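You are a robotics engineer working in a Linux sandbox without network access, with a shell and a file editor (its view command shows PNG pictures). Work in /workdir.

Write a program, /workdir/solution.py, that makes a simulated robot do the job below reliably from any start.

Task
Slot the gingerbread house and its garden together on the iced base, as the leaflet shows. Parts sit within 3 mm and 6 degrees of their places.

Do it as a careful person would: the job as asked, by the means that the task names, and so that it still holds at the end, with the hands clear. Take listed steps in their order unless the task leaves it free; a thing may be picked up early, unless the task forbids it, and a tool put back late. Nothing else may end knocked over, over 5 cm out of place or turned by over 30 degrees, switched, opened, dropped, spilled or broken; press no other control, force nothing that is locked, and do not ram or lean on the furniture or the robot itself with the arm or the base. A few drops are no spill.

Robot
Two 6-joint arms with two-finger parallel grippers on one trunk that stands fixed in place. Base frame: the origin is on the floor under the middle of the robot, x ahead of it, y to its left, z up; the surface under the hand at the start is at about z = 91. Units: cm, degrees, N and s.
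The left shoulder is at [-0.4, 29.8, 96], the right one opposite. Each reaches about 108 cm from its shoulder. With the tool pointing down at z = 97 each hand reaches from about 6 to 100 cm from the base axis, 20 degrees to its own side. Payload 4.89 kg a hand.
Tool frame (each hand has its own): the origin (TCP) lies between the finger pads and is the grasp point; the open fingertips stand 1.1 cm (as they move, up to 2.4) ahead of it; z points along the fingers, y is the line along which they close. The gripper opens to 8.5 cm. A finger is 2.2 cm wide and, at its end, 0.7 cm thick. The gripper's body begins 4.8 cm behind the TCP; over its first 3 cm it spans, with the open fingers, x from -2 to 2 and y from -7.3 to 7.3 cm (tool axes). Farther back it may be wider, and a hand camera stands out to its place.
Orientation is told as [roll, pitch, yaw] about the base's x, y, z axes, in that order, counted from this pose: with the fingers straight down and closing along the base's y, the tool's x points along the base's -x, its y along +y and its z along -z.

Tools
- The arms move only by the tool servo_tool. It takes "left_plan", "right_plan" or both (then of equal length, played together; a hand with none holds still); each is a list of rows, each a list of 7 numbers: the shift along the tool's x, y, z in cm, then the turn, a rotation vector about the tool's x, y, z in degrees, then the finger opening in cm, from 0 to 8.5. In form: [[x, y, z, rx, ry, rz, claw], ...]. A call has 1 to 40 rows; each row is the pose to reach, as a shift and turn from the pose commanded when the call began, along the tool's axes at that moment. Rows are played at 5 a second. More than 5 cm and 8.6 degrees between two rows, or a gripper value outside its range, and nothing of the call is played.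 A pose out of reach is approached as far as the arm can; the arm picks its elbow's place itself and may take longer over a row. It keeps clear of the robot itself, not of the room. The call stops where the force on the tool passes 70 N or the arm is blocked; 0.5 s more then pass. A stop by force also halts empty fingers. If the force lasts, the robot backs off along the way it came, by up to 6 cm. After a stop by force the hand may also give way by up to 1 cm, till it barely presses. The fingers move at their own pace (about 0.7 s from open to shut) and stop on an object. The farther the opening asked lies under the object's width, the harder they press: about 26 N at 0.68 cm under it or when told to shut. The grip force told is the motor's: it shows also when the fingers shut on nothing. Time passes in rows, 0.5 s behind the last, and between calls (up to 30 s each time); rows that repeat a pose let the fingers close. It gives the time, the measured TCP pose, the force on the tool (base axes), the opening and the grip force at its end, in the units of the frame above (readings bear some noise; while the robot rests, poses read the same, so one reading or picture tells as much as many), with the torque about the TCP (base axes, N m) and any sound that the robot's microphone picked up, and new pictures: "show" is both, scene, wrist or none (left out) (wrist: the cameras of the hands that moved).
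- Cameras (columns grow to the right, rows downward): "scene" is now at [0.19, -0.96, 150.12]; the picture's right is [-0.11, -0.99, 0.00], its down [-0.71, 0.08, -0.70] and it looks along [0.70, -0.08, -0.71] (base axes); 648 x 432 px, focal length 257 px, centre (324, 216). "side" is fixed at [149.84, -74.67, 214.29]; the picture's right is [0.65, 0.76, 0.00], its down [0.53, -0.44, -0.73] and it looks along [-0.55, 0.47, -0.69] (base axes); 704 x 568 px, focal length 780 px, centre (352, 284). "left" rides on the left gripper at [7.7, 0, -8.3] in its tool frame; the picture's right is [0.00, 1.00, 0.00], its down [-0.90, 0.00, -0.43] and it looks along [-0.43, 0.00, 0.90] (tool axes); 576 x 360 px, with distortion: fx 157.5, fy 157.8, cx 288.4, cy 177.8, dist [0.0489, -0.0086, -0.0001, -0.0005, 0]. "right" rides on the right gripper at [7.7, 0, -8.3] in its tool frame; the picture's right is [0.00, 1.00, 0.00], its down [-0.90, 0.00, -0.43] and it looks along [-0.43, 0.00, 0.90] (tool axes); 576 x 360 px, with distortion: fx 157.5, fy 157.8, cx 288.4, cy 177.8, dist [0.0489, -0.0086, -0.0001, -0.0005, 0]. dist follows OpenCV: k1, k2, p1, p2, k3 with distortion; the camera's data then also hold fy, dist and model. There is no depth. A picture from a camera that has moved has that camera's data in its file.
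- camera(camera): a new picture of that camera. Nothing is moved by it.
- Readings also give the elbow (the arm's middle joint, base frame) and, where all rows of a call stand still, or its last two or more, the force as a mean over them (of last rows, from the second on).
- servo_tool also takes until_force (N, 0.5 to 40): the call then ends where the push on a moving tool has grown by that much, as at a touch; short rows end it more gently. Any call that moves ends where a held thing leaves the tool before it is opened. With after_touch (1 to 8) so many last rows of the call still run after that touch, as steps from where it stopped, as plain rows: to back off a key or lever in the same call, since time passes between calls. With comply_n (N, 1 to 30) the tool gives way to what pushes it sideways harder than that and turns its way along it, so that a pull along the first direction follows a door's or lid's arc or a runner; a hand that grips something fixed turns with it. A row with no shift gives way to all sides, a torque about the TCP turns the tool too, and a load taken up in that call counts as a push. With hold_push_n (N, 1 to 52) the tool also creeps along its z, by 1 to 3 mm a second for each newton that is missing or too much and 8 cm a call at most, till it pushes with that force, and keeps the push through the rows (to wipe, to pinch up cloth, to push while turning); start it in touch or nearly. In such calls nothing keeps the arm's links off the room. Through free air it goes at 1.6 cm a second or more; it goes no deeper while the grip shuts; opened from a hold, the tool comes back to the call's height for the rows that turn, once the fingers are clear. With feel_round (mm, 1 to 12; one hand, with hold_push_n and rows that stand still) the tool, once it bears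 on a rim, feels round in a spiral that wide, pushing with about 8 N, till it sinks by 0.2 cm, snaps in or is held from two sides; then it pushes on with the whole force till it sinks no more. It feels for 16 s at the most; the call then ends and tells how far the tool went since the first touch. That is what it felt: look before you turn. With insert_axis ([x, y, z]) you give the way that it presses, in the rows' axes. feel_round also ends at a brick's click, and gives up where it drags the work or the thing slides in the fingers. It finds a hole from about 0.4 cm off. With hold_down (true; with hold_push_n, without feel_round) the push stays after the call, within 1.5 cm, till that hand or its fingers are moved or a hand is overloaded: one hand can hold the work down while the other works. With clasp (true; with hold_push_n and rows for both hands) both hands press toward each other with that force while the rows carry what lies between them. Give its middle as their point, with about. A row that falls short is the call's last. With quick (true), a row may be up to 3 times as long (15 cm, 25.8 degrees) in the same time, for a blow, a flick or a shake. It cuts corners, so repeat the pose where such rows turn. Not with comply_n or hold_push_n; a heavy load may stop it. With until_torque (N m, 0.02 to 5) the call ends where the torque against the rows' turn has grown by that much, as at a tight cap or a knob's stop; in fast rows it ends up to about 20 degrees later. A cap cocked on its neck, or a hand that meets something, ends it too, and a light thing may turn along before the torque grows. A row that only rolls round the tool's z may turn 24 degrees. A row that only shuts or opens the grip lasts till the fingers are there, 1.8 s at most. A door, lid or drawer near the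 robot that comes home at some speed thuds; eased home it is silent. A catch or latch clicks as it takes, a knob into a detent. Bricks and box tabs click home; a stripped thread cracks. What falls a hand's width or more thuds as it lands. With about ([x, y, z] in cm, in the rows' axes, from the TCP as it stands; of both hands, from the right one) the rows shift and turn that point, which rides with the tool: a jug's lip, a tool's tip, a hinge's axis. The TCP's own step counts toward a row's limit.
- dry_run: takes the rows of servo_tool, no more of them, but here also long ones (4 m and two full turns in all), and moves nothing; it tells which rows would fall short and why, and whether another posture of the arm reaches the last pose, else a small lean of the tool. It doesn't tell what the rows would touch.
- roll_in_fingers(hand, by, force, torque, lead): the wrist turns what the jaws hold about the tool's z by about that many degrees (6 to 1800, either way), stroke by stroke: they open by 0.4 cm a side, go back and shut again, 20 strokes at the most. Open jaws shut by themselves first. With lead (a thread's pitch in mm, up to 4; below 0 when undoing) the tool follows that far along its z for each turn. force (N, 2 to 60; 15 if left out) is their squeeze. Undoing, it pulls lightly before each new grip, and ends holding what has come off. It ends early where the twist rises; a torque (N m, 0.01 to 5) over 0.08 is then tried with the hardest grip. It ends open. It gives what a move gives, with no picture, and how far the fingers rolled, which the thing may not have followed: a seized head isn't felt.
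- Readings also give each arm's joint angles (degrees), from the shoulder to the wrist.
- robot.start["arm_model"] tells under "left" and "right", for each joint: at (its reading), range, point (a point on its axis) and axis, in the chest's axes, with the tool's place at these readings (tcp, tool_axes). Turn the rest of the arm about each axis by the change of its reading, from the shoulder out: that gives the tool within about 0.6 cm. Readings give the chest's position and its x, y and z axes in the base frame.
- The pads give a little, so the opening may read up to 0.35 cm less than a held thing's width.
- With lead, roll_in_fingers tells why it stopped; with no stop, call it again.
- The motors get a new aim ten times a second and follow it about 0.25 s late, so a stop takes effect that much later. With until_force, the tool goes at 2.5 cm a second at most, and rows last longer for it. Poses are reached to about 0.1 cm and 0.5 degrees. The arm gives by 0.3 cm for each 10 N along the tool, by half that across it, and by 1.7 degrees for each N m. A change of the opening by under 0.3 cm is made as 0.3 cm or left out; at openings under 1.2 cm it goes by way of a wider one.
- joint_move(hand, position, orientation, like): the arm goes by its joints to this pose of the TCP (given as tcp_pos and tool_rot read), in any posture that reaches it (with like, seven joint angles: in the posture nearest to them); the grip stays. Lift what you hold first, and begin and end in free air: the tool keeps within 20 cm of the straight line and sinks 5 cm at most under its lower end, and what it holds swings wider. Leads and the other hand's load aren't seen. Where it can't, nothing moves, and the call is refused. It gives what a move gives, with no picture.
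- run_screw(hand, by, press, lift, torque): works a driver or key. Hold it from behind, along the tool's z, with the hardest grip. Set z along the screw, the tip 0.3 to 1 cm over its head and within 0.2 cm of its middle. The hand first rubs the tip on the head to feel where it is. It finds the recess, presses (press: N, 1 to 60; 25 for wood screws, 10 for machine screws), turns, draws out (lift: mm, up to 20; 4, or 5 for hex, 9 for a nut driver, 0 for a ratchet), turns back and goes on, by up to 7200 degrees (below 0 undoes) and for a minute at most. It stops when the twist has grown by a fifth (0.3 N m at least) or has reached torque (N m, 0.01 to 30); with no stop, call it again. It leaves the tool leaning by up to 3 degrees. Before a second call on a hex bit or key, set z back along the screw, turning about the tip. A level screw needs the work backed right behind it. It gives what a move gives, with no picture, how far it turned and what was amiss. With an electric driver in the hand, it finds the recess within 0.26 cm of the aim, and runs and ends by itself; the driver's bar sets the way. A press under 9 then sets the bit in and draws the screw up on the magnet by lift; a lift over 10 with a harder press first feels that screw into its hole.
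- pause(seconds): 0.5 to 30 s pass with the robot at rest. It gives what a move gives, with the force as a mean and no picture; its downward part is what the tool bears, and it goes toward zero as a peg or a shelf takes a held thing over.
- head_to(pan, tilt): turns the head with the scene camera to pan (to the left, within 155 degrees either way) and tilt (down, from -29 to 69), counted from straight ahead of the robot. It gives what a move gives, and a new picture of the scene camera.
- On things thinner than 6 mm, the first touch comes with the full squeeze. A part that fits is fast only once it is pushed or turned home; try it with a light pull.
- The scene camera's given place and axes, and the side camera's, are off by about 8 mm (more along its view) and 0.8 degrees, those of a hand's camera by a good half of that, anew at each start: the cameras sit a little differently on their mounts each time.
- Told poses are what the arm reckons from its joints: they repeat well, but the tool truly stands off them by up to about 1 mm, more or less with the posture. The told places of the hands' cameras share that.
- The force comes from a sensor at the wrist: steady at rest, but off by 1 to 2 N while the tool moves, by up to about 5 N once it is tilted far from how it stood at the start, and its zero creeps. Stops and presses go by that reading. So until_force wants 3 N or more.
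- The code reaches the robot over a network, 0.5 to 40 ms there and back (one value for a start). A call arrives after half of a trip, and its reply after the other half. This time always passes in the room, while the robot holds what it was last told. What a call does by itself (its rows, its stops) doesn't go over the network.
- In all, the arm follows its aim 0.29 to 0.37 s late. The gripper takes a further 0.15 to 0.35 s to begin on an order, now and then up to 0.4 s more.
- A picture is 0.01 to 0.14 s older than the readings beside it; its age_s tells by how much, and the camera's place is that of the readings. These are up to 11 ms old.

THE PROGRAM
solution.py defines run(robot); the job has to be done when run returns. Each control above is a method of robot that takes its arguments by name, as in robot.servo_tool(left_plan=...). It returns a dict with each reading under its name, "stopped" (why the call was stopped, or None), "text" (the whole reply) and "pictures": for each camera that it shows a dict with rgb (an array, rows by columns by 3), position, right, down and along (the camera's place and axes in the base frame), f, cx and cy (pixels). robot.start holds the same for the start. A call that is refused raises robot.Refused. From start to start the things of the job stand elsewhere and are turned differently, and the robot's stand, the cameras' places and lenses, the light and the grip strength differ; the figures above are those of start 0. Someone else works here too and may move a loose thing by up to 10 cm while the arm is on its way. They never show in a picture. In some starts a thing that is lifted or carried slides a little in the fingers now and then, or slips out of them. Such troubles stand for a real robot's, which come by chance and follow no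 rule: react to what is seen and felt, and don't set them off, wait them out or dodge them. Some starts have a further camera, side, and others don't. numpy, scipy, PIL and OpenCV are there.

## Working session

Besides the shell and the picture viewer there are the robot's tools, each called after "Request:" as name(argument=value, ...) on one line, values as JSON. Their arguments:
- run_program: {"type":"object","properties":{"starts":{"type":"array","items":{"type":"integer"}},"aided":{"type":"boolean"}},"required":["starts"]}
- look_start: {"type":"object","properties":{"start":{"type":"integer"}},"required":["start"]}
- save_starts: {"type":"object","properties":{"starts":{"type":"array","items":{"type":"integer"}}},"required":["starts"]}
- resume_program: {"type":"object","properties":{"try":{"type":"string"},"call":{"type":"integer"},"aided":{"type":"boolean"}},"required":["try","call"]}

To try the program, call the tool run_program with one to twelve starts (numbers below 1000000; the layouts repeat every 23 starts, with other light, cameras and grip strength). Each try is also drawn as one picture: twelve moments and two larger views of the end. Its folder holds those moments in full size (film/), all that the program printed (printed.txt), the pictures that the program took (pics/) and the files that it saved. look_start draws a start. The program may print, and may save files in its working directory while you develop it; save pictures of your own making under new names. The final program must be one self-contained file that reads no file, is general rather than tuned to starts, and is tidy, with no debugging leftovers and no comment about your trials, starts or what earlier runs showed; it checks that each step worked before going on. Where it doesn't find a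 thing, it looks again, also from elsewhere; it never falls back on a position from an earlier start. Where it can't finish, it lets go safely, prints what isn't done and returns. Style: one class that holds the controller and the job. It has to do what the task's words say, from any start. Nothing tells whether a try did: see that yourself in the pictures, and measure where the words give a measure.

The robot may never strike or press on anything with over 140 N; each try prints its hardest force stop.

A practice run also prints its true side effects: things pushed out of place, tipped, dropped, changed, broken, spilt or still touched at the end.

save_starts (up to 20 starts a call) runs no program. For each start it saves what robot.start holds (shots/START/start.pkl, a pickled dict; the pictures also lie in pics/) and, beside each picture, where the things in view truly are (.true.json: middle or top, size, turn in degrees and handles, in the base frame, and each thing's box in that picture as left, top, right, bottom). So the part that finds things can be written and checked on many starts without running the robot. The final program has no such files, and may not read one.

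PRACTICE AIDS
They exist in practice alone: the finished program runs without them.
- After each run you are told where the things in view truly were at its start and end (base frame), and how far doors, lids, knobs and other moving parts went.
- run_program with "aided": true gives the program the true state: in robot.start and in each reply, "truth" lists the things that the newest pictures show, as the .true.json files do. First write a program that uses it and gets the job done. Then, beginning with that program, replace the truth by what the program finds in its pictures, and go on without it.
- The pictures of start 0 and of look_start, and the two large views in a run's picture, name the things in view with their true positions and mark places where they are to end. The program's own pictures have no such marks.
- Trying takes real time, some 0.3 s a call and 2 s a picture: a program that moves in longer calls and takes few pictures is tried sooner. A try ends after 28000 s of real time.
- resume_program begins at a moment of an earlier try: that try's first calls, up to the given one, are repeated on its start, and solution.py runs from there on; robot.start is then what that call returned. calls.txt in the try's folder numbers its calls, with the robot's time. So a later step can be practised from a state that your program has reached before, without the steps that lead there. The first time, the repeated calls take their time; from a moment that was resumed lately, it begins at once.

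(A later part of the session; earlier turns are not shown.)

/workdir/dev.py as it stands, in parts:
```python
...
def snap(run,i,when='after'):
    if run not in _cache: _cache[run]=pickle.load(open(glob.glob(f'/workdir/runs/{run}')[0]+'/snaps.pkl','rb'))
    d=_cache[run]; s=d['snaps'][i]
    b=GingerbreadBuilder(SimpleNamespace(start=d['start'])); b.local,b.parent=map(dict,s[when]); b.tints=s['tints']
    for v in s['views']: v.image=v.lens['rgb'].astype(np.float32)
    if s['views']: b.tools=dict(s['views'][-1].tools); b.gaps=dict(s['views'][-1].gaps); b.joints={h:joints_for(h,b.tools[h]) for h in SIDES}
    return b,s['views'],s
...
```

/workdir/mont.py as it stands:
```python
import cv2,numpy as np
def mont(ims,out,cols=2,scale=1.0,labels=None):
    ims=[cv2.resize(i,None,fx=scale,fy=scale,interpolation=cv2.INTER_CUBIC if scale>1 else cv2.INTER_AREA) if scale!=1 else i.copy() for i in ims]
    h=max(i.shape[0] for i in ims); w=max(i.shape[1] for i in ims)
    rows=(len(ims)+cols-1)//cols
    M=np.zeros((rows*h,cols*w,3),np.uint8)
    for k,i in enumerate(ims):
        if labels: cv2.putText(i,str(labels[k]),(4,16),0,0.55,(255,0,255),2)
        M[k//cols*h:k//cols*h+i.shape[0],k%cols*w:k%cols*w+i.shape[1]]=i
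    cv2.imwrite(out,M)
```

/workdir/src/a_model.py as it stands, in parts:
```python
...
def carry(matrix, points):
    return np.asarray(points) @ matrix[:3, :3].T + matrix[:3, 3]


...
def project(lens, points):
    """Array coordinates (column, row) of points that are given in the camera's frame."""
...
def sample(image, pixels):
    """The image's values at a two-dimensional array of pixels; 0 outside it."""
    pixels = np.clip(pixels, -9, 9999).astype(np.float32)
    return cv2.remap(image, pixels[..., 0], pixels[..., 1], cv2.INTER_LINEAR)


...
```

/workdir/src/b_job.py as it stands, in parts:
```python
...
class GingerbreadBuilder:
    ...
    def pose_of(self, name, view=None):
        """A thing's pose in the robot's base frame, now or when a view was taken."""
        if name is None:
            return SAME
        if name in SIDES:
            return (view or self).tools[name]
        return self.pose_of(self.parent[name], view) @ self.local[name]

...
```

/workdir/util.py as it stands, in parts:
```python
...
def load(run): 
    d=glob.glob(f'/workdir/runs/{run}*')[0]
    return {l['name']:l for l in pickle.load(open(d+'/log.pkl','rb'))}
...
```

```bash
cd /workdir; cat dev.py sv.py sw.py ed.py util.py; ls runs; tail -40 runs/012*/log.txt
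```

```text
import sys,glob,pickle,importlib,time
import numpy as np, cv2
from types import SimpleNamespace
sys.path.insert(0,'/workdir')
src=''.join(open(f'/workdir/src/{f}.py').read() for f in ('a_model','b_job','b2_job'))
exec(compile(src,'core','exec'),globals())
from util import truth,start,load
from mont import mont
np.set_printoptions(suppress=True,precision=2,linewidth=170)
def survey(path):
    d=pickle.load(open(glob.glob(f'/workdir/runs/{path}')[0]+'/survey.pkl','rb'))
    b=GingerbreadBuilder(SimpleNamespace(start=d['start'])); b.local=d['local']; b.parent=d['parent']
    for _,v in d['views']: v.image=v.lens['rgb'].astype(np.float32)
    return b,d['views']
def overlay(b,v,names,reach=2,s=2,gain=1.0,crop=None,wire=False):
    im=cv2.resize(np.clip(v.image[:,:,::-1]*gain,0,255).astype(np.uint8),None,fx=s,fy=s,interpolation=cv2.INTER_CUBIC)
    allp=[]
    for n in names:
        tc=inv(b.pose_of(v.camera,v))@b.pose_of(n,v)
        if wire:
            for p in b.pieces_of(n,v):
                X=carry(tc,p.points); X=X[X[:,2]>0.5]
                for q in project(v.lens,X): cv2.circle(im,tuple(((q+.5)*s-.5).round().astype(int).tolist()),0,(0,255,255),-1); allp.append(q)
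            continue
        e=b.edges(n,v,reach)
        if not e: continue
        P=project(v.lens,carry(tc,e.points)); err=b.edge_errors(e)
        for p,q,r in zip(P,e.pixels,err):
            a=tuple(((p+.5)*s-.5).round().astype(int).tolist()); c=tuple(((q+.5)*s-.5).round().astype(int).tolist())
            cv2.line(im,a,c,(255,0,255),1); cv2.circle(im,a,0 if s<3 else 1,(0,255,0) if abs(r)<.8 else (0,0,255),-1); allp.append(p)
    if crop and allp:
        c=((np.min(allp,0)+np.max(allp,0))/2*s).astype(int); h=crop*s//2
        im=cv2.copyMakeBorder(im,h,h,h,h,0)[c[1]:c[1]+2*h,c[0]:c[0]+2*h]
    return im
def showmaps(v):
    m=colour_maps(v.image); im=np.zeros_like(v.image)
    for k,c in dict(ginger=(0,100,200),green=(0,255,0),pink=(255,0,255),red=(0,0,255),yellow=(0,255,255),hole=(255,100,0),white=(50,50,50)).items(): im+=m[k][...,None]*np.array(c,np.float32)
    return im.clip(0,255).astype(np.uint8)
_cache={}
def snap(run,i,when='after'):
    if run not in _cache: _cache[run]=pickle.load(open(glob.glob(f'/workdir/runs/{run}')[0]+'/snaps.pkl','rb'))
    d=_cache[run]; s=d['snaps'][i]
    b=GingerbreadBuilder(SimpleNamespace(start=d['start'])); b.local,b.parent=map(dict,s[when]); b.tints=s['tints']
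    for v in s['views']: v.image=v.lens['rgb'].astype(np.float32)
    if s['views']: b.tools=dict(s['views'][-1].tools); b.gaps=dict(s['views'][-1].gaps); b.joints={h:joints_for(h,b.tools[h]) for h in SIDES}
    return b,s['views'],s
def around(b,v,names,centre,crop=130,s=4,gain=1.2,reach=2,wire=False):
    im=overlay(b,v,names,reach,s,gain,None,wire)
    c=((project(v.lens,carry(inv(b.pose_of(v.camera,v)),centre))+.5)*s).astype(int); h=crop*s//2
    c=np.clip(c,0,im.shape[1::-1])
    return cv2.copyMakeBorder(im,h,h,h,h,0)[c[1]:c[1]+2*h,c[0]:c[0]+2*h]
def mid(b,n,v): return carry(b.pose_of(n,v)@inv(b.pose_of(n)),b.middle_of(n))
from dev import *
run=sys.argv[1]; ims=[]; lab=[]
crop=int(sys.argv[2]); s=max(2,round(600/crop))
for i in sys.argv[3:]:
    b,V,S=snap(run,int(i.rstrip('w'))); n=S['args'][-1] if S['args'] else 'base'
    for v in V:
        ims.append(around(b,v,[n,'base'] if S['what']=='measure_held' else [n],mid(b,n,v),crop,s,wire=i.endswith('w'))); lab.append(f"{i} {n} {v.camera[0]}{v.lens['call']}")
mont(ims,'pics/a.png',3,1,lab)
from dev import *
run=sys.argv[1]; ims=[]; lab=[]
crop=int(sys.argv[2]); s=max(2,round(600/crop))
for a in sys.argv[3:]:
    i,k,when=a.split(':'); b,V,S=snap(run,int(i),dict(a='after',b='before')[when]); n=S['args'][-1] if S['args'] else 'base'
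    v=V[int(k)]; im=around(b,v,[],mid(b,n,v),crop,s)
    c=((project(v.lens,carry(inv(b.pose_of(v.camera,v)),mid(b,n,v)))+.5)*s).astype(int); c=np.clip(c,0,np.array(v.image.shape[1::-1])*s)
    tc=inv(b.pose_of(v.camera,v))@b.pose_of(n,v)
    for p in b.pieces_of(n,v):
        for q in project(v.lens,carry(tc,p.points)): cv2.circle(im,tuple(((q+.5)*s-.5-c+crop*s//2).round().astype(int).tolist()),1,(255,255,0),-1)
    ims.append(im); lab.append(a+' '+n)
mont(ims,'pics/a.png',3,1,lab)
import re
def sub(f,old,new,n=1):
    p=f'/workdir/src/{f}.py'; s=open(p).read()
    assert s.count(old)>=1,('missing',old)
    assert n==0 or s.count(old)==n,(s.count(old),old)
    open(p,'w').write(s.replace(old,new))
def method(f,name,new):
    """replace a def (method or function) up to the next def/decorator/section at the same depth"""
    p=f'/workdir/src/{f}.py'; s=open(p).read()
    m=re.search(r'^( *)def '+name+r'\(',s,re.M); ind=m.group(1)
    e=re.search(r'\n+(?= {0,%d}[^ \n])'%len(ind),s[m.end():])
    end=m.end()+e.start() if e else len(s.rstrip('\n'))
    open(p,'w').write(s[:m.start()]+new.strip('\n')+s[end:])
import json,glob,pickle,numpy as np
def truth(s):
    d={}
    out=[]
    seen=set()
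    for f in sorted(glob.glob(f'/workdir/shots/{s}/pics/*.true.json')):
        for t in json.load(open(f))['things']:
            k=(t['name'],tuple(t['centre']))
            if k not in seen:
                seen.add(k); out.append(t)
    return sorted(out,key=lambda t:t['name'])
def start(s): return pickle.load(open(f'/workdir/shots/{s}/start.pkl','rb'))
import cv2
def load(run): 
    d=glob.glob(f'/workdir/runs/{run}*')[0]
    return {l['name']:l for l in pickle.load(open(d+'/log.pkl','rb'))}
def proj(p,X):
    d=np.atleast_2d(X)-p['position']
    x=d@p['right']/(d@p['along']); y=d@p['down']/(d@p['along'])
    if 'dist' in p:
        k1,k2,p1,p2,k3=p['dist']; r2=x*x+y*y; k=1+k1*r2+k2*r2**2+k3*r2**3
        x,y=x*k+2*p1*x*y+p2*(r2+2*x*x),y*k+p1*(r2+2*y*y)+2*p2*x*y
    return np.stack([p['cx']+p['f']*x,p['cy']+p.get('fy',p['f'])*y],-1)
def ortho(p,O,U,V,ur,vr,s=40,grid=True,gain=1.0):
    u=np.arange(ur[0],ur[1],1/s); v=np.arange(vr[1],vr[0],-1/s)
    X=np.array(O)+u[None,:,None]*np.array(U)+v[:,None,None]*np.array(V)
    uv=proj(p,X.reshape(-1,3)).reshape(len(v),len(u),2).astype(np.float32)-0.5
    im=cv2.remap(np.ascontiguousarray(p['rgb'][:,:,::-1]),uv[...,0],uv[...,1],cv2.INTER_CUBIC)
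    im=np.clip(im*float(gain),0,255).astype(np.uint8)
    if grid:
        o=im.copy()
        for a in range(int(np.ceil(ur[0])),int(ur[1])+1):
            x=int(round((a-ur[0])*s)); cv2.line(o,(x,0),(x,im.shape[0]),(255,255,0),1); cv2.putText(im,str(a),(x+2,12),0,0.4,(0,0,255),1)
        for a in range(int(np.ceil(vr[0])),int(vr[1])+1):
            y=int(round((vr[1]-a)*s)); cv2.line(o,(0,y),(im.shape[1],y),(255,255,0),1); cv2.putText(im,str(a),(2,y-2),0,0.4,(0,0,255),1)
        im=cv2.addWeighted(im,0.75,o,0.25,0)
    return im
from scipy.spatial.transform import Rotation as Rot
def fixcam(p,v):
    R=np.stack([p['right'],p['down'],p['along']],1); R2=R@Rot.from_rotvec(v[3:],degrees=True).as_matrix()
    return dict(p,position=p['position']+R@v[:3],right=R2[:,0],down=R2[:,1],along=R2[:,2])
CAL12={'left':np.array([-0.295,0.675,-0.298,0.163,-0.371,0.457]),'right':np.array([0.187,-0.208,-0.51,0.247,-0.01,-0.301])}
003_start12
004_start12
005_start12
006_start12
007_start12
008_start12
009_start0
009_start15
010_start1
010_start10
010_start14
010_start17
010_start18
010_start19
010_start2
010_start20
010_start22
010_start3
010_start7
010_start8
011_start12
012_start12
134  454.2    lower left door gable height 0.02 F [0.  0.9 0.6] gap 0.67 
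136  459.8   place left door gable True lean 0 joints [ 12.   9.  87.  96.  90. -70.] (6s)
143  485.8    recognise_base#30 True mid [59.2  13.19 93.39] yaw -81.5 tilt 0.1 [1.0, 1.0, 1.0] 
143  485.8   recognise#31 door gable True off place [ 0.07 -0.01  0.02 -0.43 -0.11  0.18] [0.74, 0.83, 0.78] 
143  485.8  assemble door gable ==== True (9s)
149  505.6   recognise#32 wall 1 True off rack [-0.01  0.03 -0.02 -0.    0.08  0.06] [0.8, 0.89, 0.76] 
155  532.1   pick left wall 1 True gap 0.67 lean 0 joints [-14.   2. 107. 108.  90. -95.] F [ 0.28  0.3  -1.22] 
161  554.9     recognise_base#33 True mid [59.17 13.2  93.44] yaw -81.6 tilt 0.3 [0.96, 1.0, 0.99] 
161  554.9    measure_held#34 left wall 1 True slip [-0.08 -0.01 -0.01  0.    0.5   0.06] [0.66, 0.62, 0.46] 
164  560.5     recognise_base#35 True mid [59.21 13.18 93.42] yaw -81.4 tilt 0.5 [0.92, 1.0] 
164  560.5    measure_held#36 left wall 1 True slip [-0.05 -0.    0.04 -0.    0.43  0.13] [0.62, 0.47] 
165  562.6    align left wall 1 foot [-0.02 -0.02 -0.03] turn [-0.45  0.46  0.07] F [ 0.16  0.22 -1.24] 
169  590.5     STOP stopped in row 7 (left hand): touch; the commanded pose now lies on the row's line, as far along as the tool got
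169  590.5    lower left wall 1 height -0.06 F [0.2 0.6 1. ] gap 0.67 
171  596.5   place left wall 1 True lean 1 joints [  5.  12.  90. 103.  90.  14.] 
178  622.8    recognise_base#37 True mid [59.18 13.21 93.39] yaw -81.4 tilt 0.4 [1.0, 1.0, 0.2] 
178  622.8   recognise#38 wall 1 True off place [-0.05  0.06 -0.14  1.02  0.53  0.32] [0.1, 1.0, 1.0] 
178  622.8  assemble wall 1 ==== True (5s)
184  641.2   recognise#39 wall 2 True off rack [ 0.01  0.04  0.03 -0.22 -0.01  0.02] [0.84, 0.9, 0.79] 
190  667.9   pick left wall 2 True gap 0.59 lean 0 joints [-13.   8. 100. 107.  90. -95.] F [ 0.42  0.55 -1.56] 
196  688.5     recognise_base#40 True mid [59.18 13.22 93.4 ] yaw -81.6 tilt 0.3 [1.0, 0.97, 1.0] 
196  688.5    measure_held#41 left wall 2 True slip [ 0.01  0.    0.11 -0.04  0.25  0.08] [0.61, 0.6, 0.22] 
199  694.2     recognise_base#42 True mid [59.2  13.19 93.44] yaw -81.5 tilt 0.4 [0.89, 1.0] 
199  694.2    measure_held#43 left wall 2 True slip [-0.12  0.02  0.07 -0.05  1.58  0.21] [0.56, 0.44] 
203  700.1    align left wall 2 foot [ 0.01 -0.02  0.  ] turn [-0.28  0.44  0.17] F [ 0.02  0.43 -1.45] 
207  727.5     STOP stopped in row 5 (left hand): touch; the commanded pose now lies on the row's line, as far along as the tool got
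207  727.5    lower left wall 2 height -0.02 F [0.5 0.3 0.3] gap 0.59 
209  733.1   place left wall 2 True lean 1 joints [ 15.  18.  82. 101.  90.  24.] 
216  757.6    recognise_base#44 True mid [59.17 13.21 93.42] yaw -81.4 tilt 0.3 [0.94, 1.0, 0.64] 
216  757.6   recognise#45 wall 2 True off place [-0.14  0.04 -0.21  1.42  0.62 -0.06] [0.96, 1.0, 0.83] 
216  757.6  assemble wall 2 ==== True (6s)
222  777.3    scan#46 roof 1 0.85 mid [40.79 35.68 93.4 ] yaw 84.0 tilt 0.0 
222  777.3   recognise#47 roof 1 True mid [40.79 35.71 93.47] yaw 86.9 tilt 0.6 [0.9, 0.92, 0.71] 
229  807.5   pick left roof 1 True gap 1.88 lean 0 joints [-12. -20. 129. 109.  90.  90.] F [ 0.03  0.36 -1.9 ] 
236  831.6     recognise_base#48 True mid [59.14 13.23 93.43] yaw -81.8 tilt 0.2 [1.0, 1.0, 0.92] 
236  831.6    measure_held#49 left roof 1 True slip [ 0.17 -0.03  0.11  1.14 -0.58  1.5 ] [0.53, 0.29, 0.29] 
239  837.9     recognise_base#50 True mid [59.14 13.22 93.38] yaw -81.8 tilt 0.1 [0.99, 0.9] 
239  837.9    measure_held#51 left roof 1 False slip [ 0.16 -0.04  0.13  1.29 -0.47  2.37] [0.3, 0.29] 
239  837.9   place left roof 1 False lean 44 joints [-14.   5. 105. 106.  46. -81.] 
239  837.9  assemble roof 1 ==== False (6s)
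```

```bash
cd /workdir; python3 sw.py 012_start12 300 49:0:a 49:1:a 49:2:a 51:0:a 51:1:a 47:0:a; ls runs/012_start12/pics | tail -8
```

```text
281_right.json
281_right.png
282_left.json
282_left.png
284_right.json
284_right.png
285_left.json
285_left.png
```

View /workdir/pics/a.png

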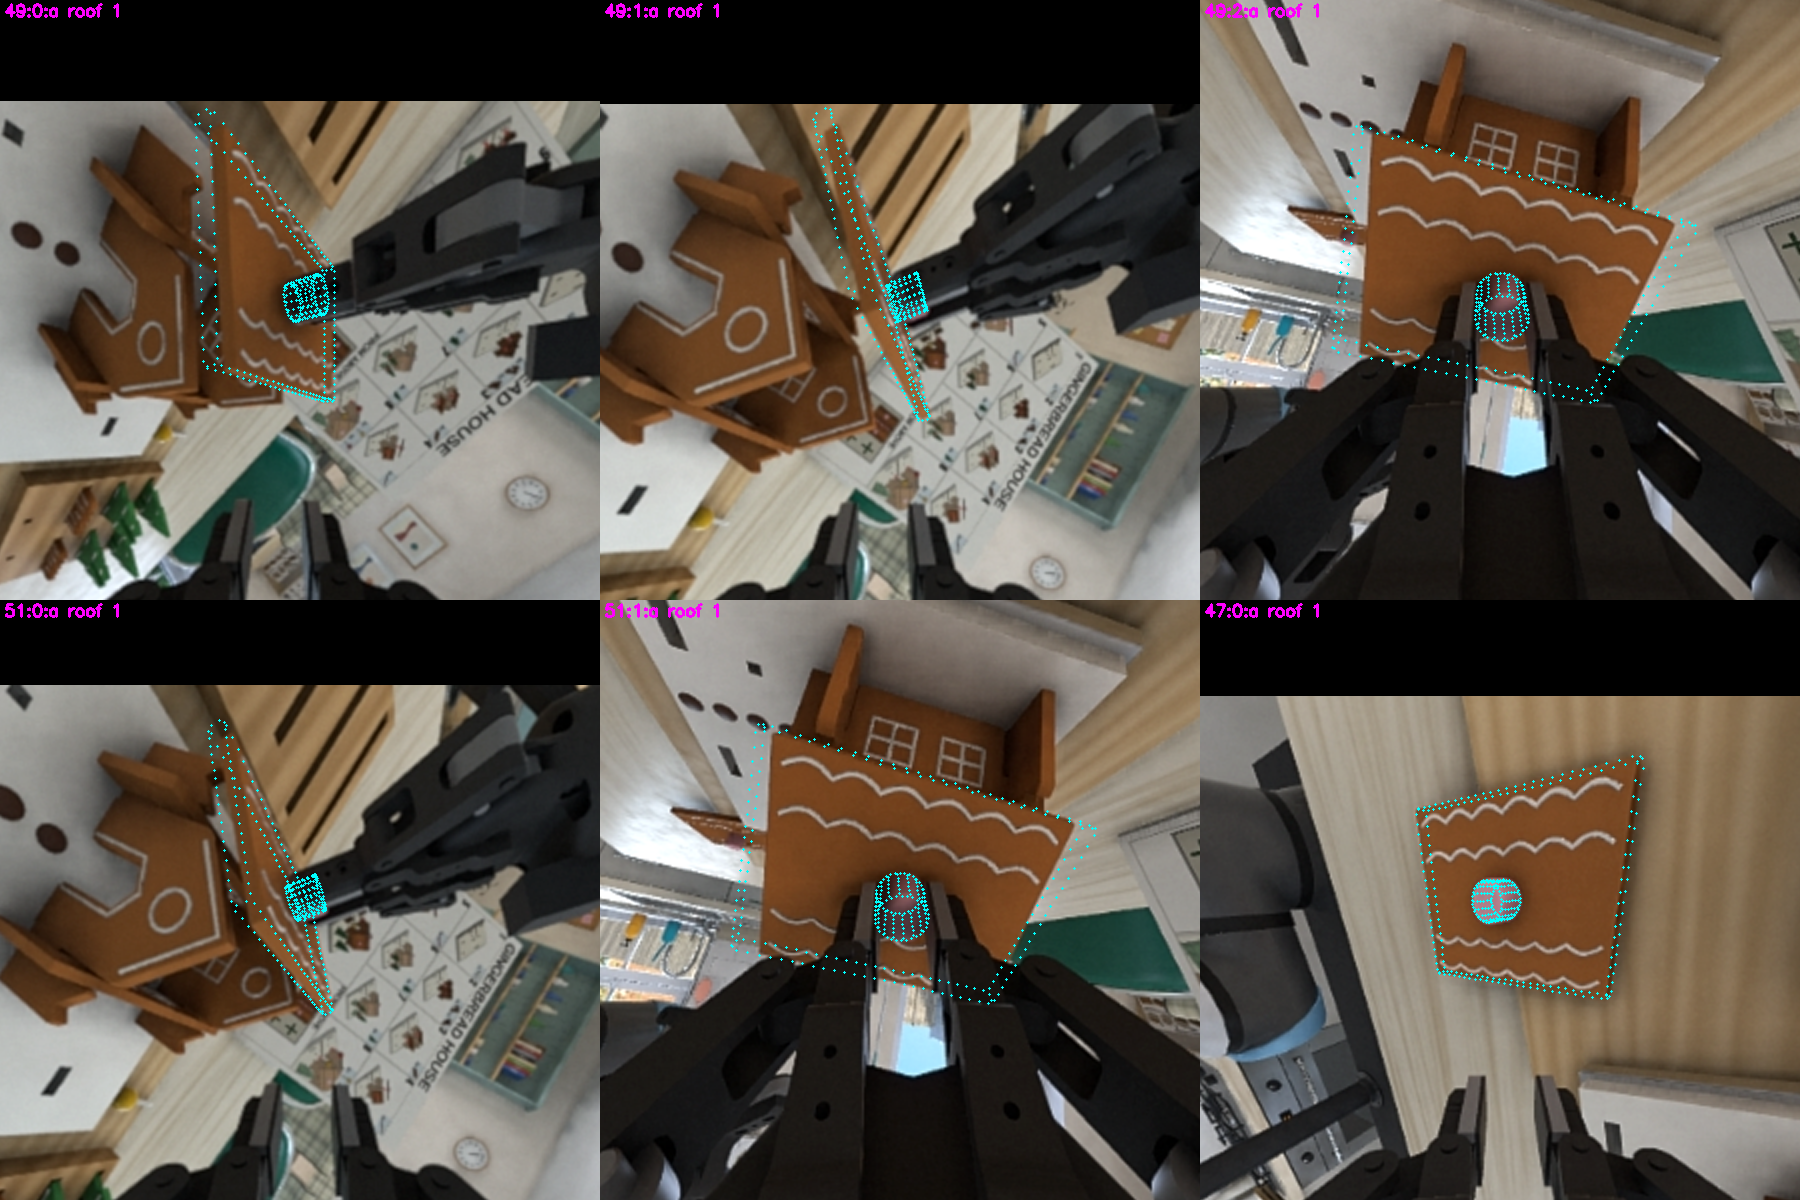

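```bash
cd /workdir; ls runs/012_start12/pics/*.png | tail -14; tail -22 runs/012_start12/calls.txt | cut -c1-200; cat mont.py
```

```text
runs/012_start12/pics/240_right.png
runs/012_start12/pics/241_left.png
runs/012_start12/pics/256_left.png
runs/012_start12/pics/258_left.png
runs/012_start12/pics/260_left.png
runs/012_start12/pics/262_left.png
runs/012_start12/pics/264_left.png
runs/012_start12/pics/267_left.png
runs/012_start12/pics/271_left.png
runs/012_start12/pics/279_right.png
runs/012_start12/pics/281_right.png
runs/012_start12/pics/282_left.png
runs/012_start12/pics/284_right.png
runs/012_start12/pics/285_left.png
220 771.8 s servo_tool
221 776.3 s servo_tool
222 777.3 s servo_tool
223 784.0 s servo_tool
224 786.9 s servo_tool
225 791.5 s servo_tool
226 792.6 s servo_tool
227 799.8 s servo_tool
228 802.0 s servo_tool
229 807.5 s servo_tool
230 813.8 s servo_tool
231 817.9 s servo_tool
232 825.9 s servo_tool
233 827.0 s servo_tool
234 829.5 s servo_tool
235 830.6 s servo_tool
236 831.6 s servo_tool
237 835.8 s servo_tool
238 836.8 s servo_tool
239 837.9 s servo_tool
240 844.1 s servo_tool
241 851.0 s servo_tool
import cv2,numpy as np
def mont(ims,out,cols=2,scale=1.0,labels=None):
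    ims=[cv2.resize(i,None,fx=scale,fy=scale,interpolation=cv2.INTER_CUBIC if scale>1 else cv2.INTER_AREA) if scale!=1 else i.copy() for i in ims]
    h=max(i.shape[0] for i in ims); w=max(i.shape[1] for i in ims)
    rows=(len(ims)+cols-1)//cols
    M=np.zeros((rows*h,cols*w,3),np.uint8)
    for k,i in enumerate(ims):
        if labels: cv2.putText(i,str(labels[k]),(4,16),0,0.55,(255,0,255),2)
        M[k//cols*h:k//cols*h+i.shape[0],k%cols*w:k%cols*w+i.shape[1]]=i
    cv2.imwrite(out,M)
```

```bash
cd /workdir; python3 -c "
import cv2
from mont import mont
ims=[cv2.imread(f'runs/012_start12/pics/{n}.png')[:300,100:500] for n in ('262_left','267_left','271_left','282_left')]
mont(ims,'pics/a.png',2,2.2,['262','267','271','282'])"
```

```text
(no output)
```

View /workdir/pics/a.png

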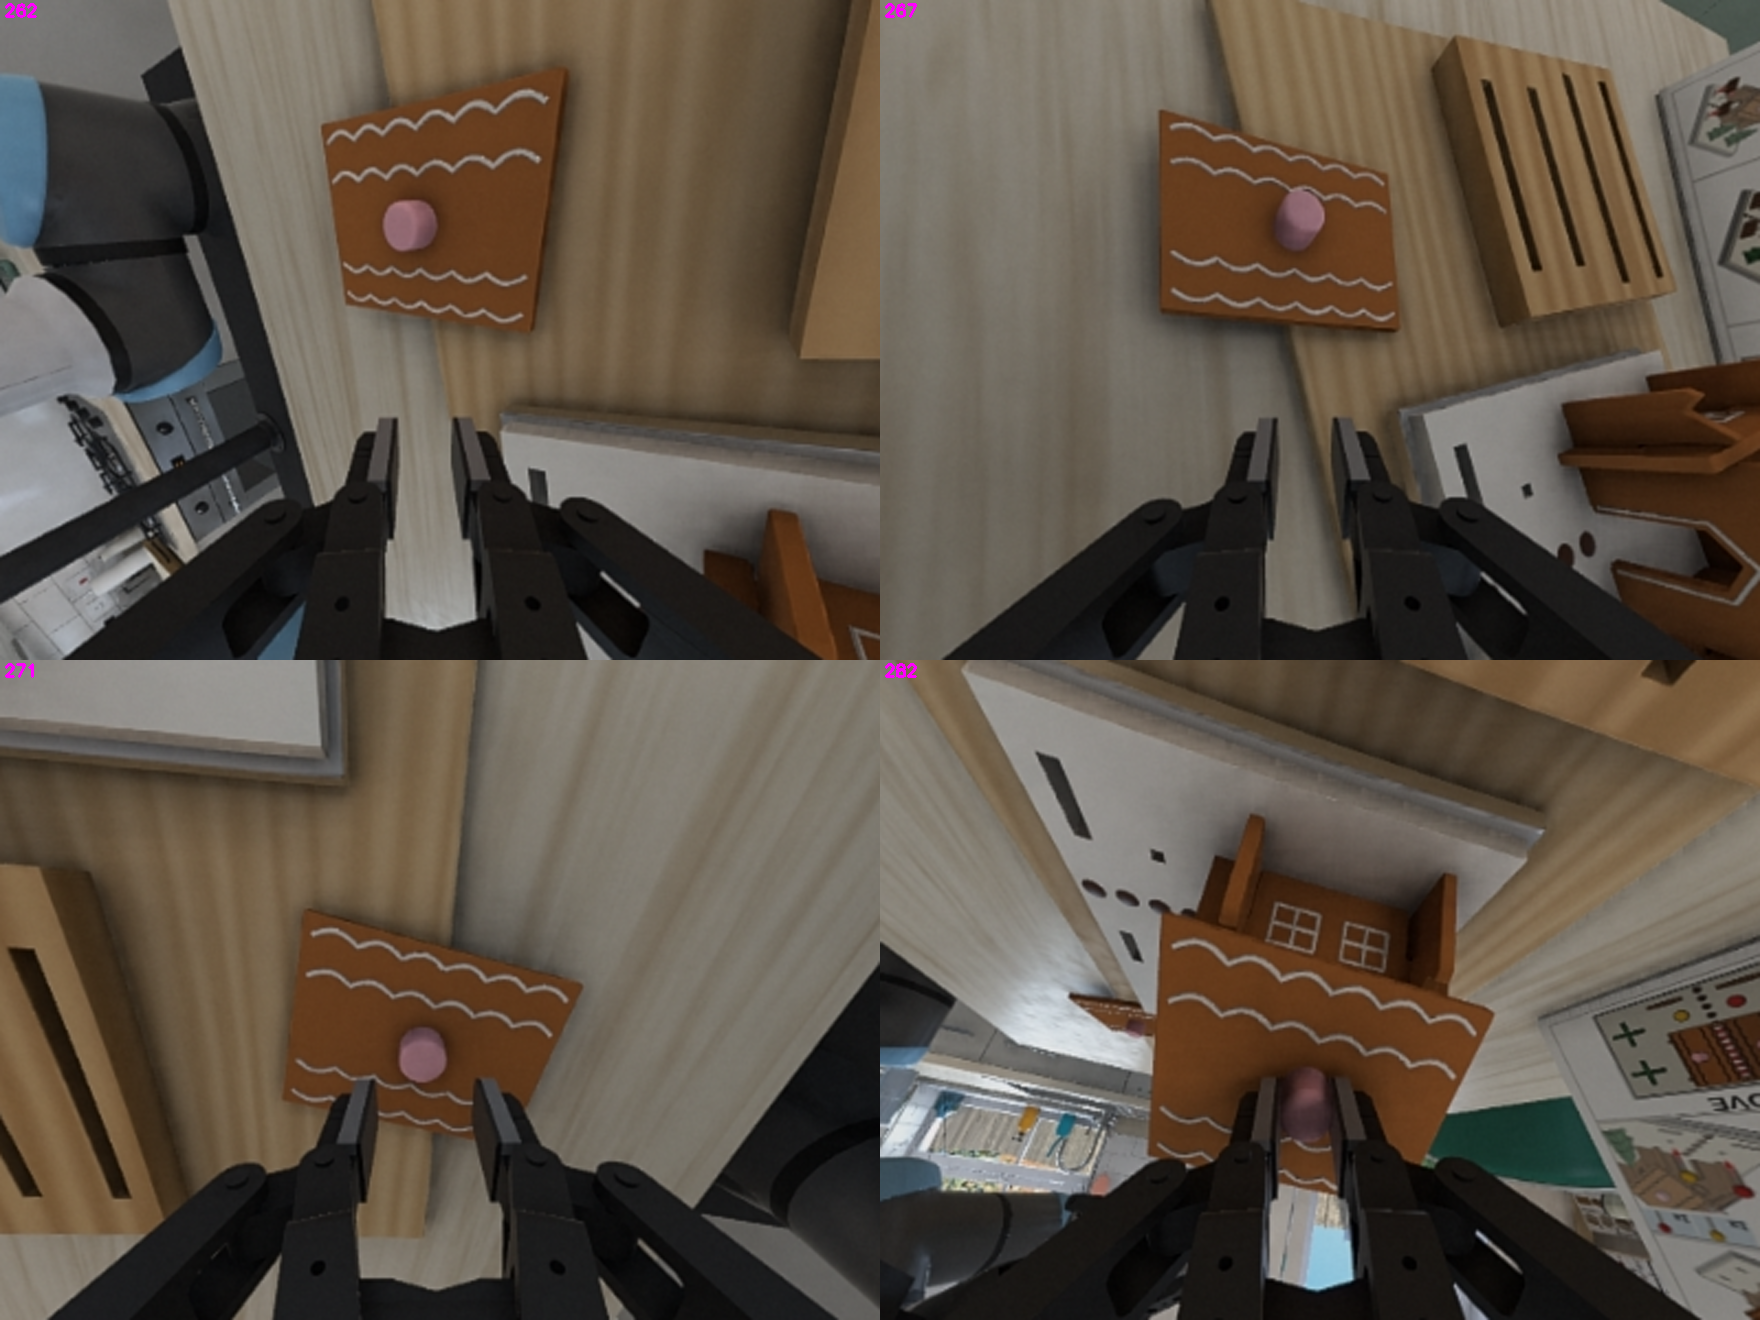

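```bash
cd /workdir; cat > t7.py <<'E'
from dev import *
ims=[];lab=[]
def rect(b,v,n,s=35):
    u,w=np.meshgrid(np.arange(-8,8,1/s),np.arange(-6,6,1/s))
    P=np.dstack([w,u,np.full(u.shape,0.4)])
    X=carry(inv(b.pose_of(v.camera,v))@b.pose_of(n,v),P)
    return np.clip(sample(v.image,project(v.lens,X))[...,::-1]*1.3,0,255).astype(np.uint8)
for i,k in ((47,0),(47,1),(47,2),(49,2),(51,1),(49,0)):
    b,V,S=snap('012_start12',i); ims.append(rect(b,V[k],'roof 1')); lab.append((i,k))
mont(ims,'pics/a.png',3,1,lab)
E
python3 t7.py
```

```text
(no output)
```

View /workdir/pics/a.png

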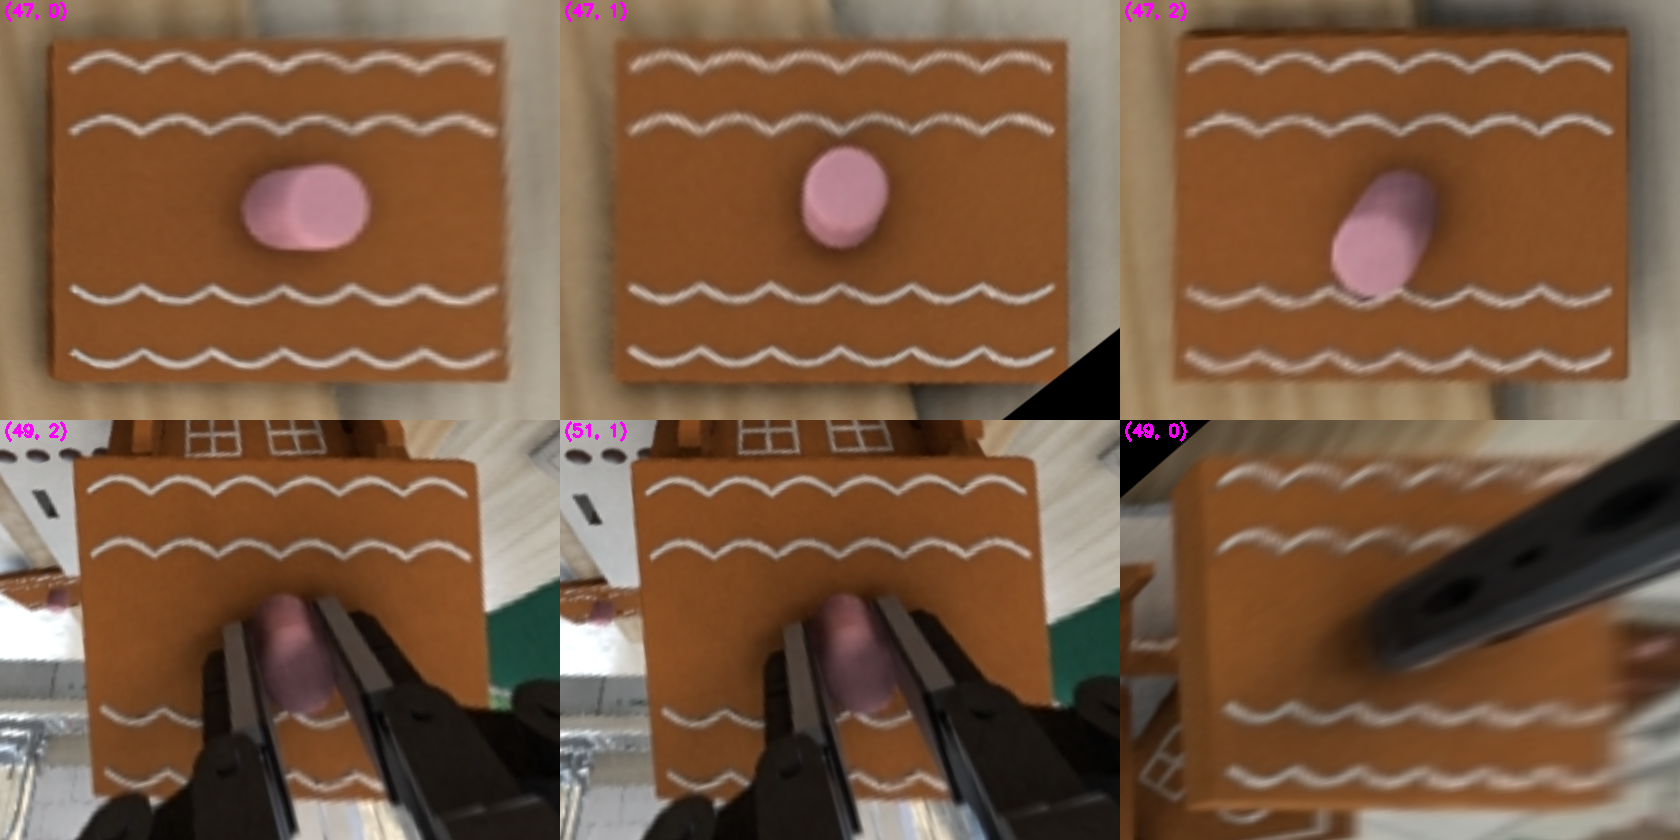

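```bash
cd /workdir; ls runs/012_start12; cat runs/012_start12/printed.txt; for f in runs/012_start12/*.txt runs/012_start12/*.json; do echo $f; wc -c $f; done
cat > solution.py <<'E'
import numpy as np, pickle
def run(robot):
    out=[]
    def go(op,z=0,n=6):
        r=robot.servo_tool(left_plan=[[0,0,z*min(1,(k+1)/(n-2)),0,0,0,op] for k in range(n)],show='wrist')
        print(op,z,'gap',r['left_finger_gap'],'grip',r['left_grip_force'],r['left_contact_force'],r['stopped'])
        out.append((op,z,r)); return r
    go(3.6)
    for op in (2.3,2.0,1.7,1.4,0): go(op)
    go(3.6); go(3.6)
    go(1.9); go(3.6); go(1.8); go(3.6)
    print(out[4][2]['text'])
    pickle.dump(out,open('out.pkl','wb'))
E
```

```text
calls.txt
film
film.png
log.txt
pics
printed.txt
snaps.pkl
solution.py
Not done: roof 1, roof 2, candy stick, lower tree half 1, lower tree half 2, pointed tree half 1, pointed tree half 2, red lollipop, yellow lollipop, fence 1, fence 2
cpu 48
runs/012_start12/calls.txt
5380 runs/012_start12/calls.txt
runs/012_start12/log.txt
8020 runs/012_start12/log.txt
runs/012_start12/printed.txt
174 runs/012_start12/printed.txt
runs/012_start12/*.jsonwc: 'runs/012_start12/*.json': No such file or directory
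```

Request:
resume_program(try="012_start12", call=227)

```text
start 12: the program ran to its end; ended at 825 s after 12 calls; force stops 0; side effects: none; picture: runs/013_start12/film.png
truly, at the start (base frame, cm): iced base middle [59.2, 13.2, 93.4], turned -81.0 degrees; window gable middle [69.5, 42.5, 99.1], turned -81.0 degrees; door gable middle [65.0, 41.9, 99.1], turned -81.0 degrees; gingerbread wall middle [60.6, 41.2, 95.5], turned -81.0 degrees; gingerbread roof middle [40.8, 35.6, 93.5], turned 87.0 degrees; gingerbread wall middle [56.1, 40.5, 95.5], turned -81.0 degrees; gingerbread roof middle [48.3, -11.4, 93.5], turned 112.0 degrees; candy stick middle [60.9, -14.4, 93.6], turned 9.0 degrees; lower tree half middle [73.4, -7.4, 96.9], turned -81.0 degrees; lower tree half middle [74.9, -17.3, 96.9], turned -81.0 degrees; pointed tree half middle [77.6, -6.8, 97.4], turned -81.0 degrees; pointed tree half middle [79.1, -16.7, 97.4], turned -81.0 degrees; gingerbread fence middle [69.3, -8.1, 94.8], turned -81.0 degrees; gingerbread fence middle [70.8, -18.0, 94.8], turned -81.0 degrees; red lollipop middle [64.0, -22.6, 93.0], turned 5.0 degrees; yellow lollipop middle [76.1, 3.7, 93.0], turned -94.0 degrees
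truly, at the end (base frame, cm): iced base middle [59.2, 13.2, 93.4], turned -81.0 degrees; window gable middle [66.9, 18.9, 100.0], turned -82.0 degrees; door gable middle [58.0, 17.5, 100.0], turned -82.0 degrees; gingerbread wall middle [63.1, 13.2, 97.6], turned 9.0 degrees; gingerbread roof middle [40.8, 35.6, 93.5], turned 87.0 degrees; gingerbread wall middle [61.7, 23.1, 97.6], turned 9.0 degrees; gingerbread roof middle [48.3, -11.4, 93.5], turned 112.0 degrees; candy stick middle [60.9, -14.4, 93.6], turned 9.0 degrees; lower tree half middle [73.4, -7.4, 96.9], turned -81.0 degrees; lower tree half middle [74.9, -17.3, 96.9], turned -81.0 degrees; pointed tree half middle [77.6, -6.8, 97.4], turned -81.0 degrees; pointed tree half middle [79.1, -16.7, 97.4], turned -81.0 degrees; gingerbread fence middle [69.3, -8.1, 94.8], turned -81.0 degrees; gingerbread fence middle [70.8, -18.0, 94.8], turned -81.0 degrees; red lollipop middle [64.0, -22.6, 93.0], turned 5.0 degrees; yellow lollipop middle [76.1, 3.7, 93.0], turned -94.0 degrees
3.6 0 gap 3.61 grip 0.0 [0.4, 0.3, -0.6] None
2.3 0 gap 2.27 grip 0.0 [0.2, 0.1, -0.6] None
2.0 0 gap 2.13 grip 2.3 [0.3, 0.3, -0.7] None
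1.7 0 gap 2.07 grip 8.0 [0.3, 0.4, -0.7] None
1.4 0 gap 2.04 grip 15.0 [0.1, -0.1, -0.8] None
0 0 gap 1.96 grip 26.2 [0.6, 0.3, -0.7] None
3.6 0 gap 3.64 grip 0.0 [0.1, 0.2, -0.8] None
3.6 0 gap 3.64 grip 0.0 [0.1, 0.2, -0.9] None
1.9 0 gap 2.04 grip 2.8 [0.1, 0.3, -0.8] None
3.6 0 gap 3.64 grip 0.0 [0.1, -0.1, -0.9] None
1.8 0 gap 2.04 grip 4.8 [0.1, 0.2, -0.8] None
3.6 0 gap 3.61 grip 0.0 [-0.1, 0.1, -0.8] None
t: 810.0
left_tcp_pos: [40.74, 35.8, 95.64]
left_tool_rot: [0.4, -0.1, 101.9]
left_contact_force: [0.1, -0.1, -0.8]
left_mean force: [0.13, -0.07, -0.78]
left_wrist_torque: [-0.04, 0.04, 0.03]
left_finger_gap: 2.04
left_grip_force: 15.0
left_joint angles: [-12.1, -17.3, 0.0, 132.5, 114.8, 90.1, 89.8]
left_elbow: [-6.21, 38.7, 136.61]
right_tcp_pos: [37.56, -39.77, 129.58]
right_tool_rot: [0.2, -0.1, -20.9]
right_contact_force: [0.2, 0.9, 0.2]
right_mean force: [0.18, 0.99, -0.14]
right_wrist_torque: [-0.12, 0.03, -0.01]
right_finger_gap: 2.04
right_grip_force: 0.0
right_joint angles: [-21.2, -22.2, 0.0, 84.1, 62.1, 89.8, -0.2]
right_elbow: [-8.69, -35.51, 135.38]
left joints allow a turn about the tool's z of: [260.0, -80.0]
chest position: [-0.0, -0.0, 96.01]
chest axes: [[1.0, 0.0, 0.0], [0.0, 1.0, 0.0], [0.0, 0.0, 1.0]]
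head pan, tilt: [0.0, 42.0]
```

```bash
cd /workdir; python3 -c "
import cv2,pickle
from mont import mont
o=pickle.load(open('runs/013_start12/out.pkl','rb'))
ims=[r['pictures']['left']['rgb'][90:250,190:410,::-1].copy() for op,z,r in o]
mont(ims,'pics/a.png',4,2,[(op,r['left_grip_force']) for op,z,r in o])"
```

```text
(no output)
```

View /workdir/pics/a.png

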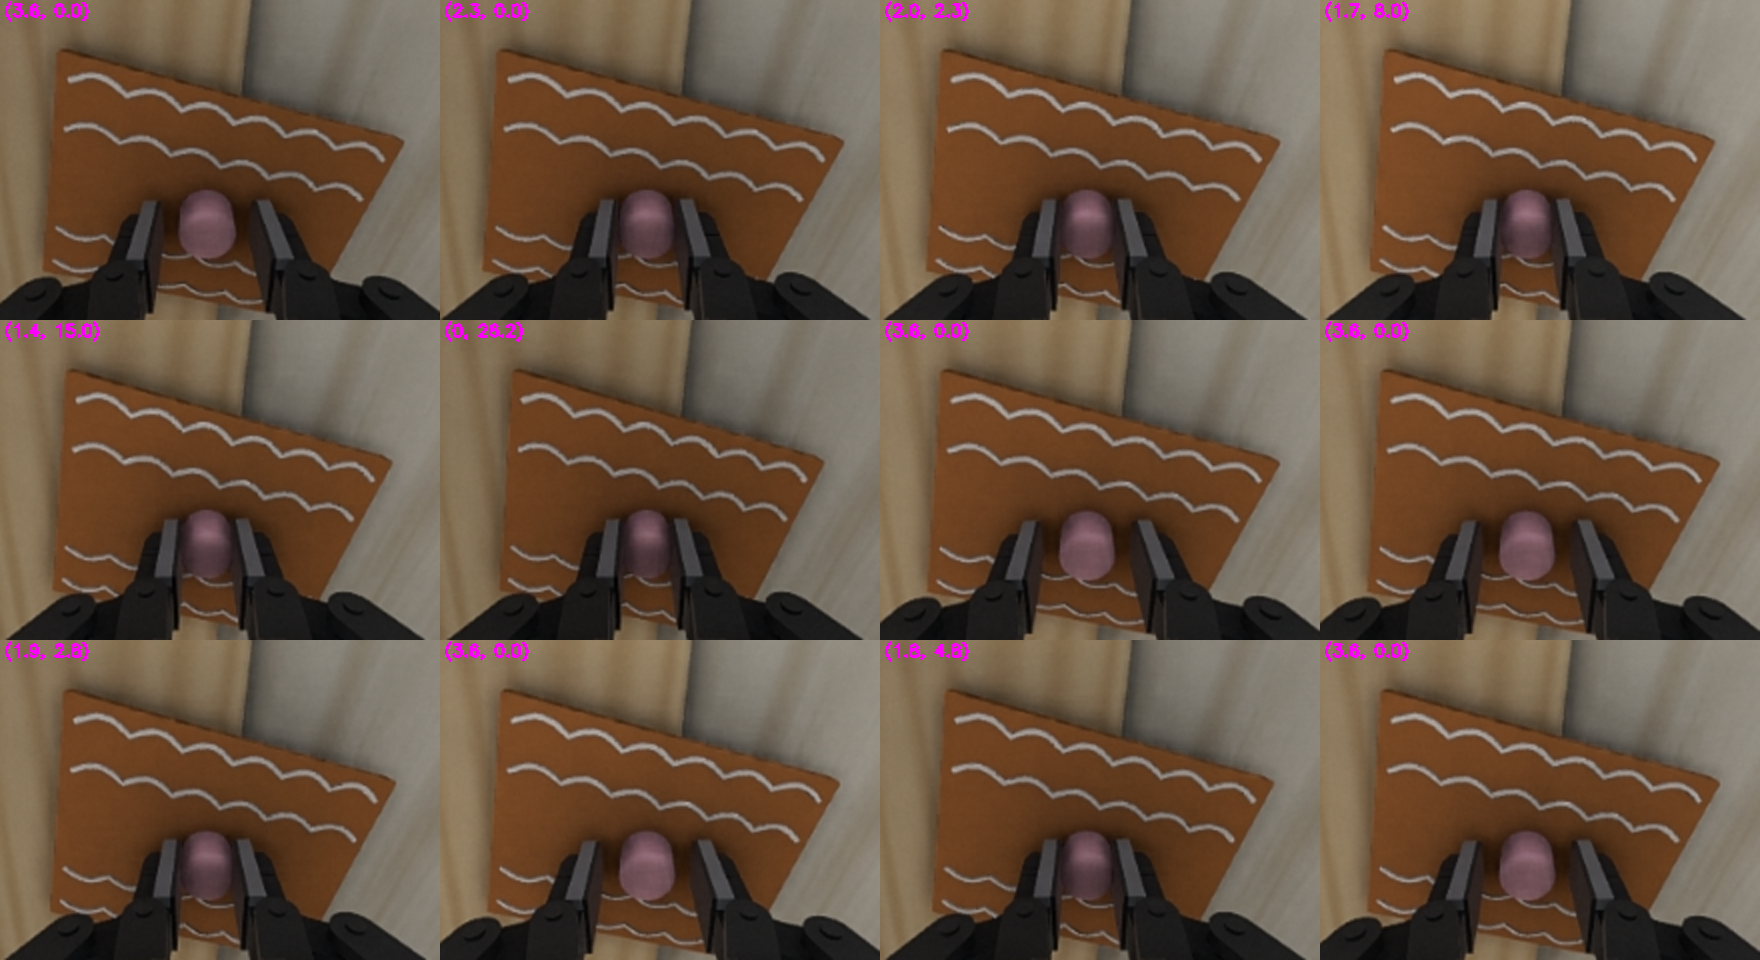

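```bash
cd /workdir
grep -n "pick" runs/012_start12/log.txt
cat > solution.py <<'E'
import numpy as np, pickle
def run(robot):
    out=[]
    def go(op,z=0,n=6):
        r=robot.servo_tool(left_plan=[[0,0,z*min(1,(k+1)/(n-2)),0,0,0,op] for k in range(n)],show='wrist')
        print(op,z,'gap',r['left_finger_gap'],'grip',r['left_grip_force'],r['left_contact_force'],r['stopped'],r['t'])
        out.append((op,z,r)); return r
    go(2.0)
    for op in (0.9,0.8,0.7,0.6,0.65,0.55,0.5): go(op)
    go(2.0)
    for op in (0.7,2,0.6,2,0.6,2,0.5,2,0.4,2): go(op)
    pickle.dump(out,open('out.pkl','wb'))
E
```

```text
25: 90  295.9   pick left window gable True gap 0.67 lean 0 joints [-13.  18.  79.  97.  90. -95.] F [ 0.1  -0.31 -1.39] 
39:123  405.7   pick left door gable True gap 0.67 lean 0 joints [-13.  12.  86.  98.  90. -95.] F [-0.15  0.57 -1.21] 
53:155  532.1   pick left wall 1 True gap 0.67 lean 0 joints [-14.   2. 107. 108.  90. -95.] F [ 0.28  0.3  -1.22] 
66:190  667.9   pick left wall 2 True gap 0.59 lean 0 joints [-13.   8. 100. 107.  90. -95.] F [ 0.42  0.55 -1.56] 
80:229  807.5   pick left roof 1 True gap 1.88 lean 0 joints [-12. -20. 129. 109.  90.  90.] F [ 0.03  0.36 -1.9 ] 
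```

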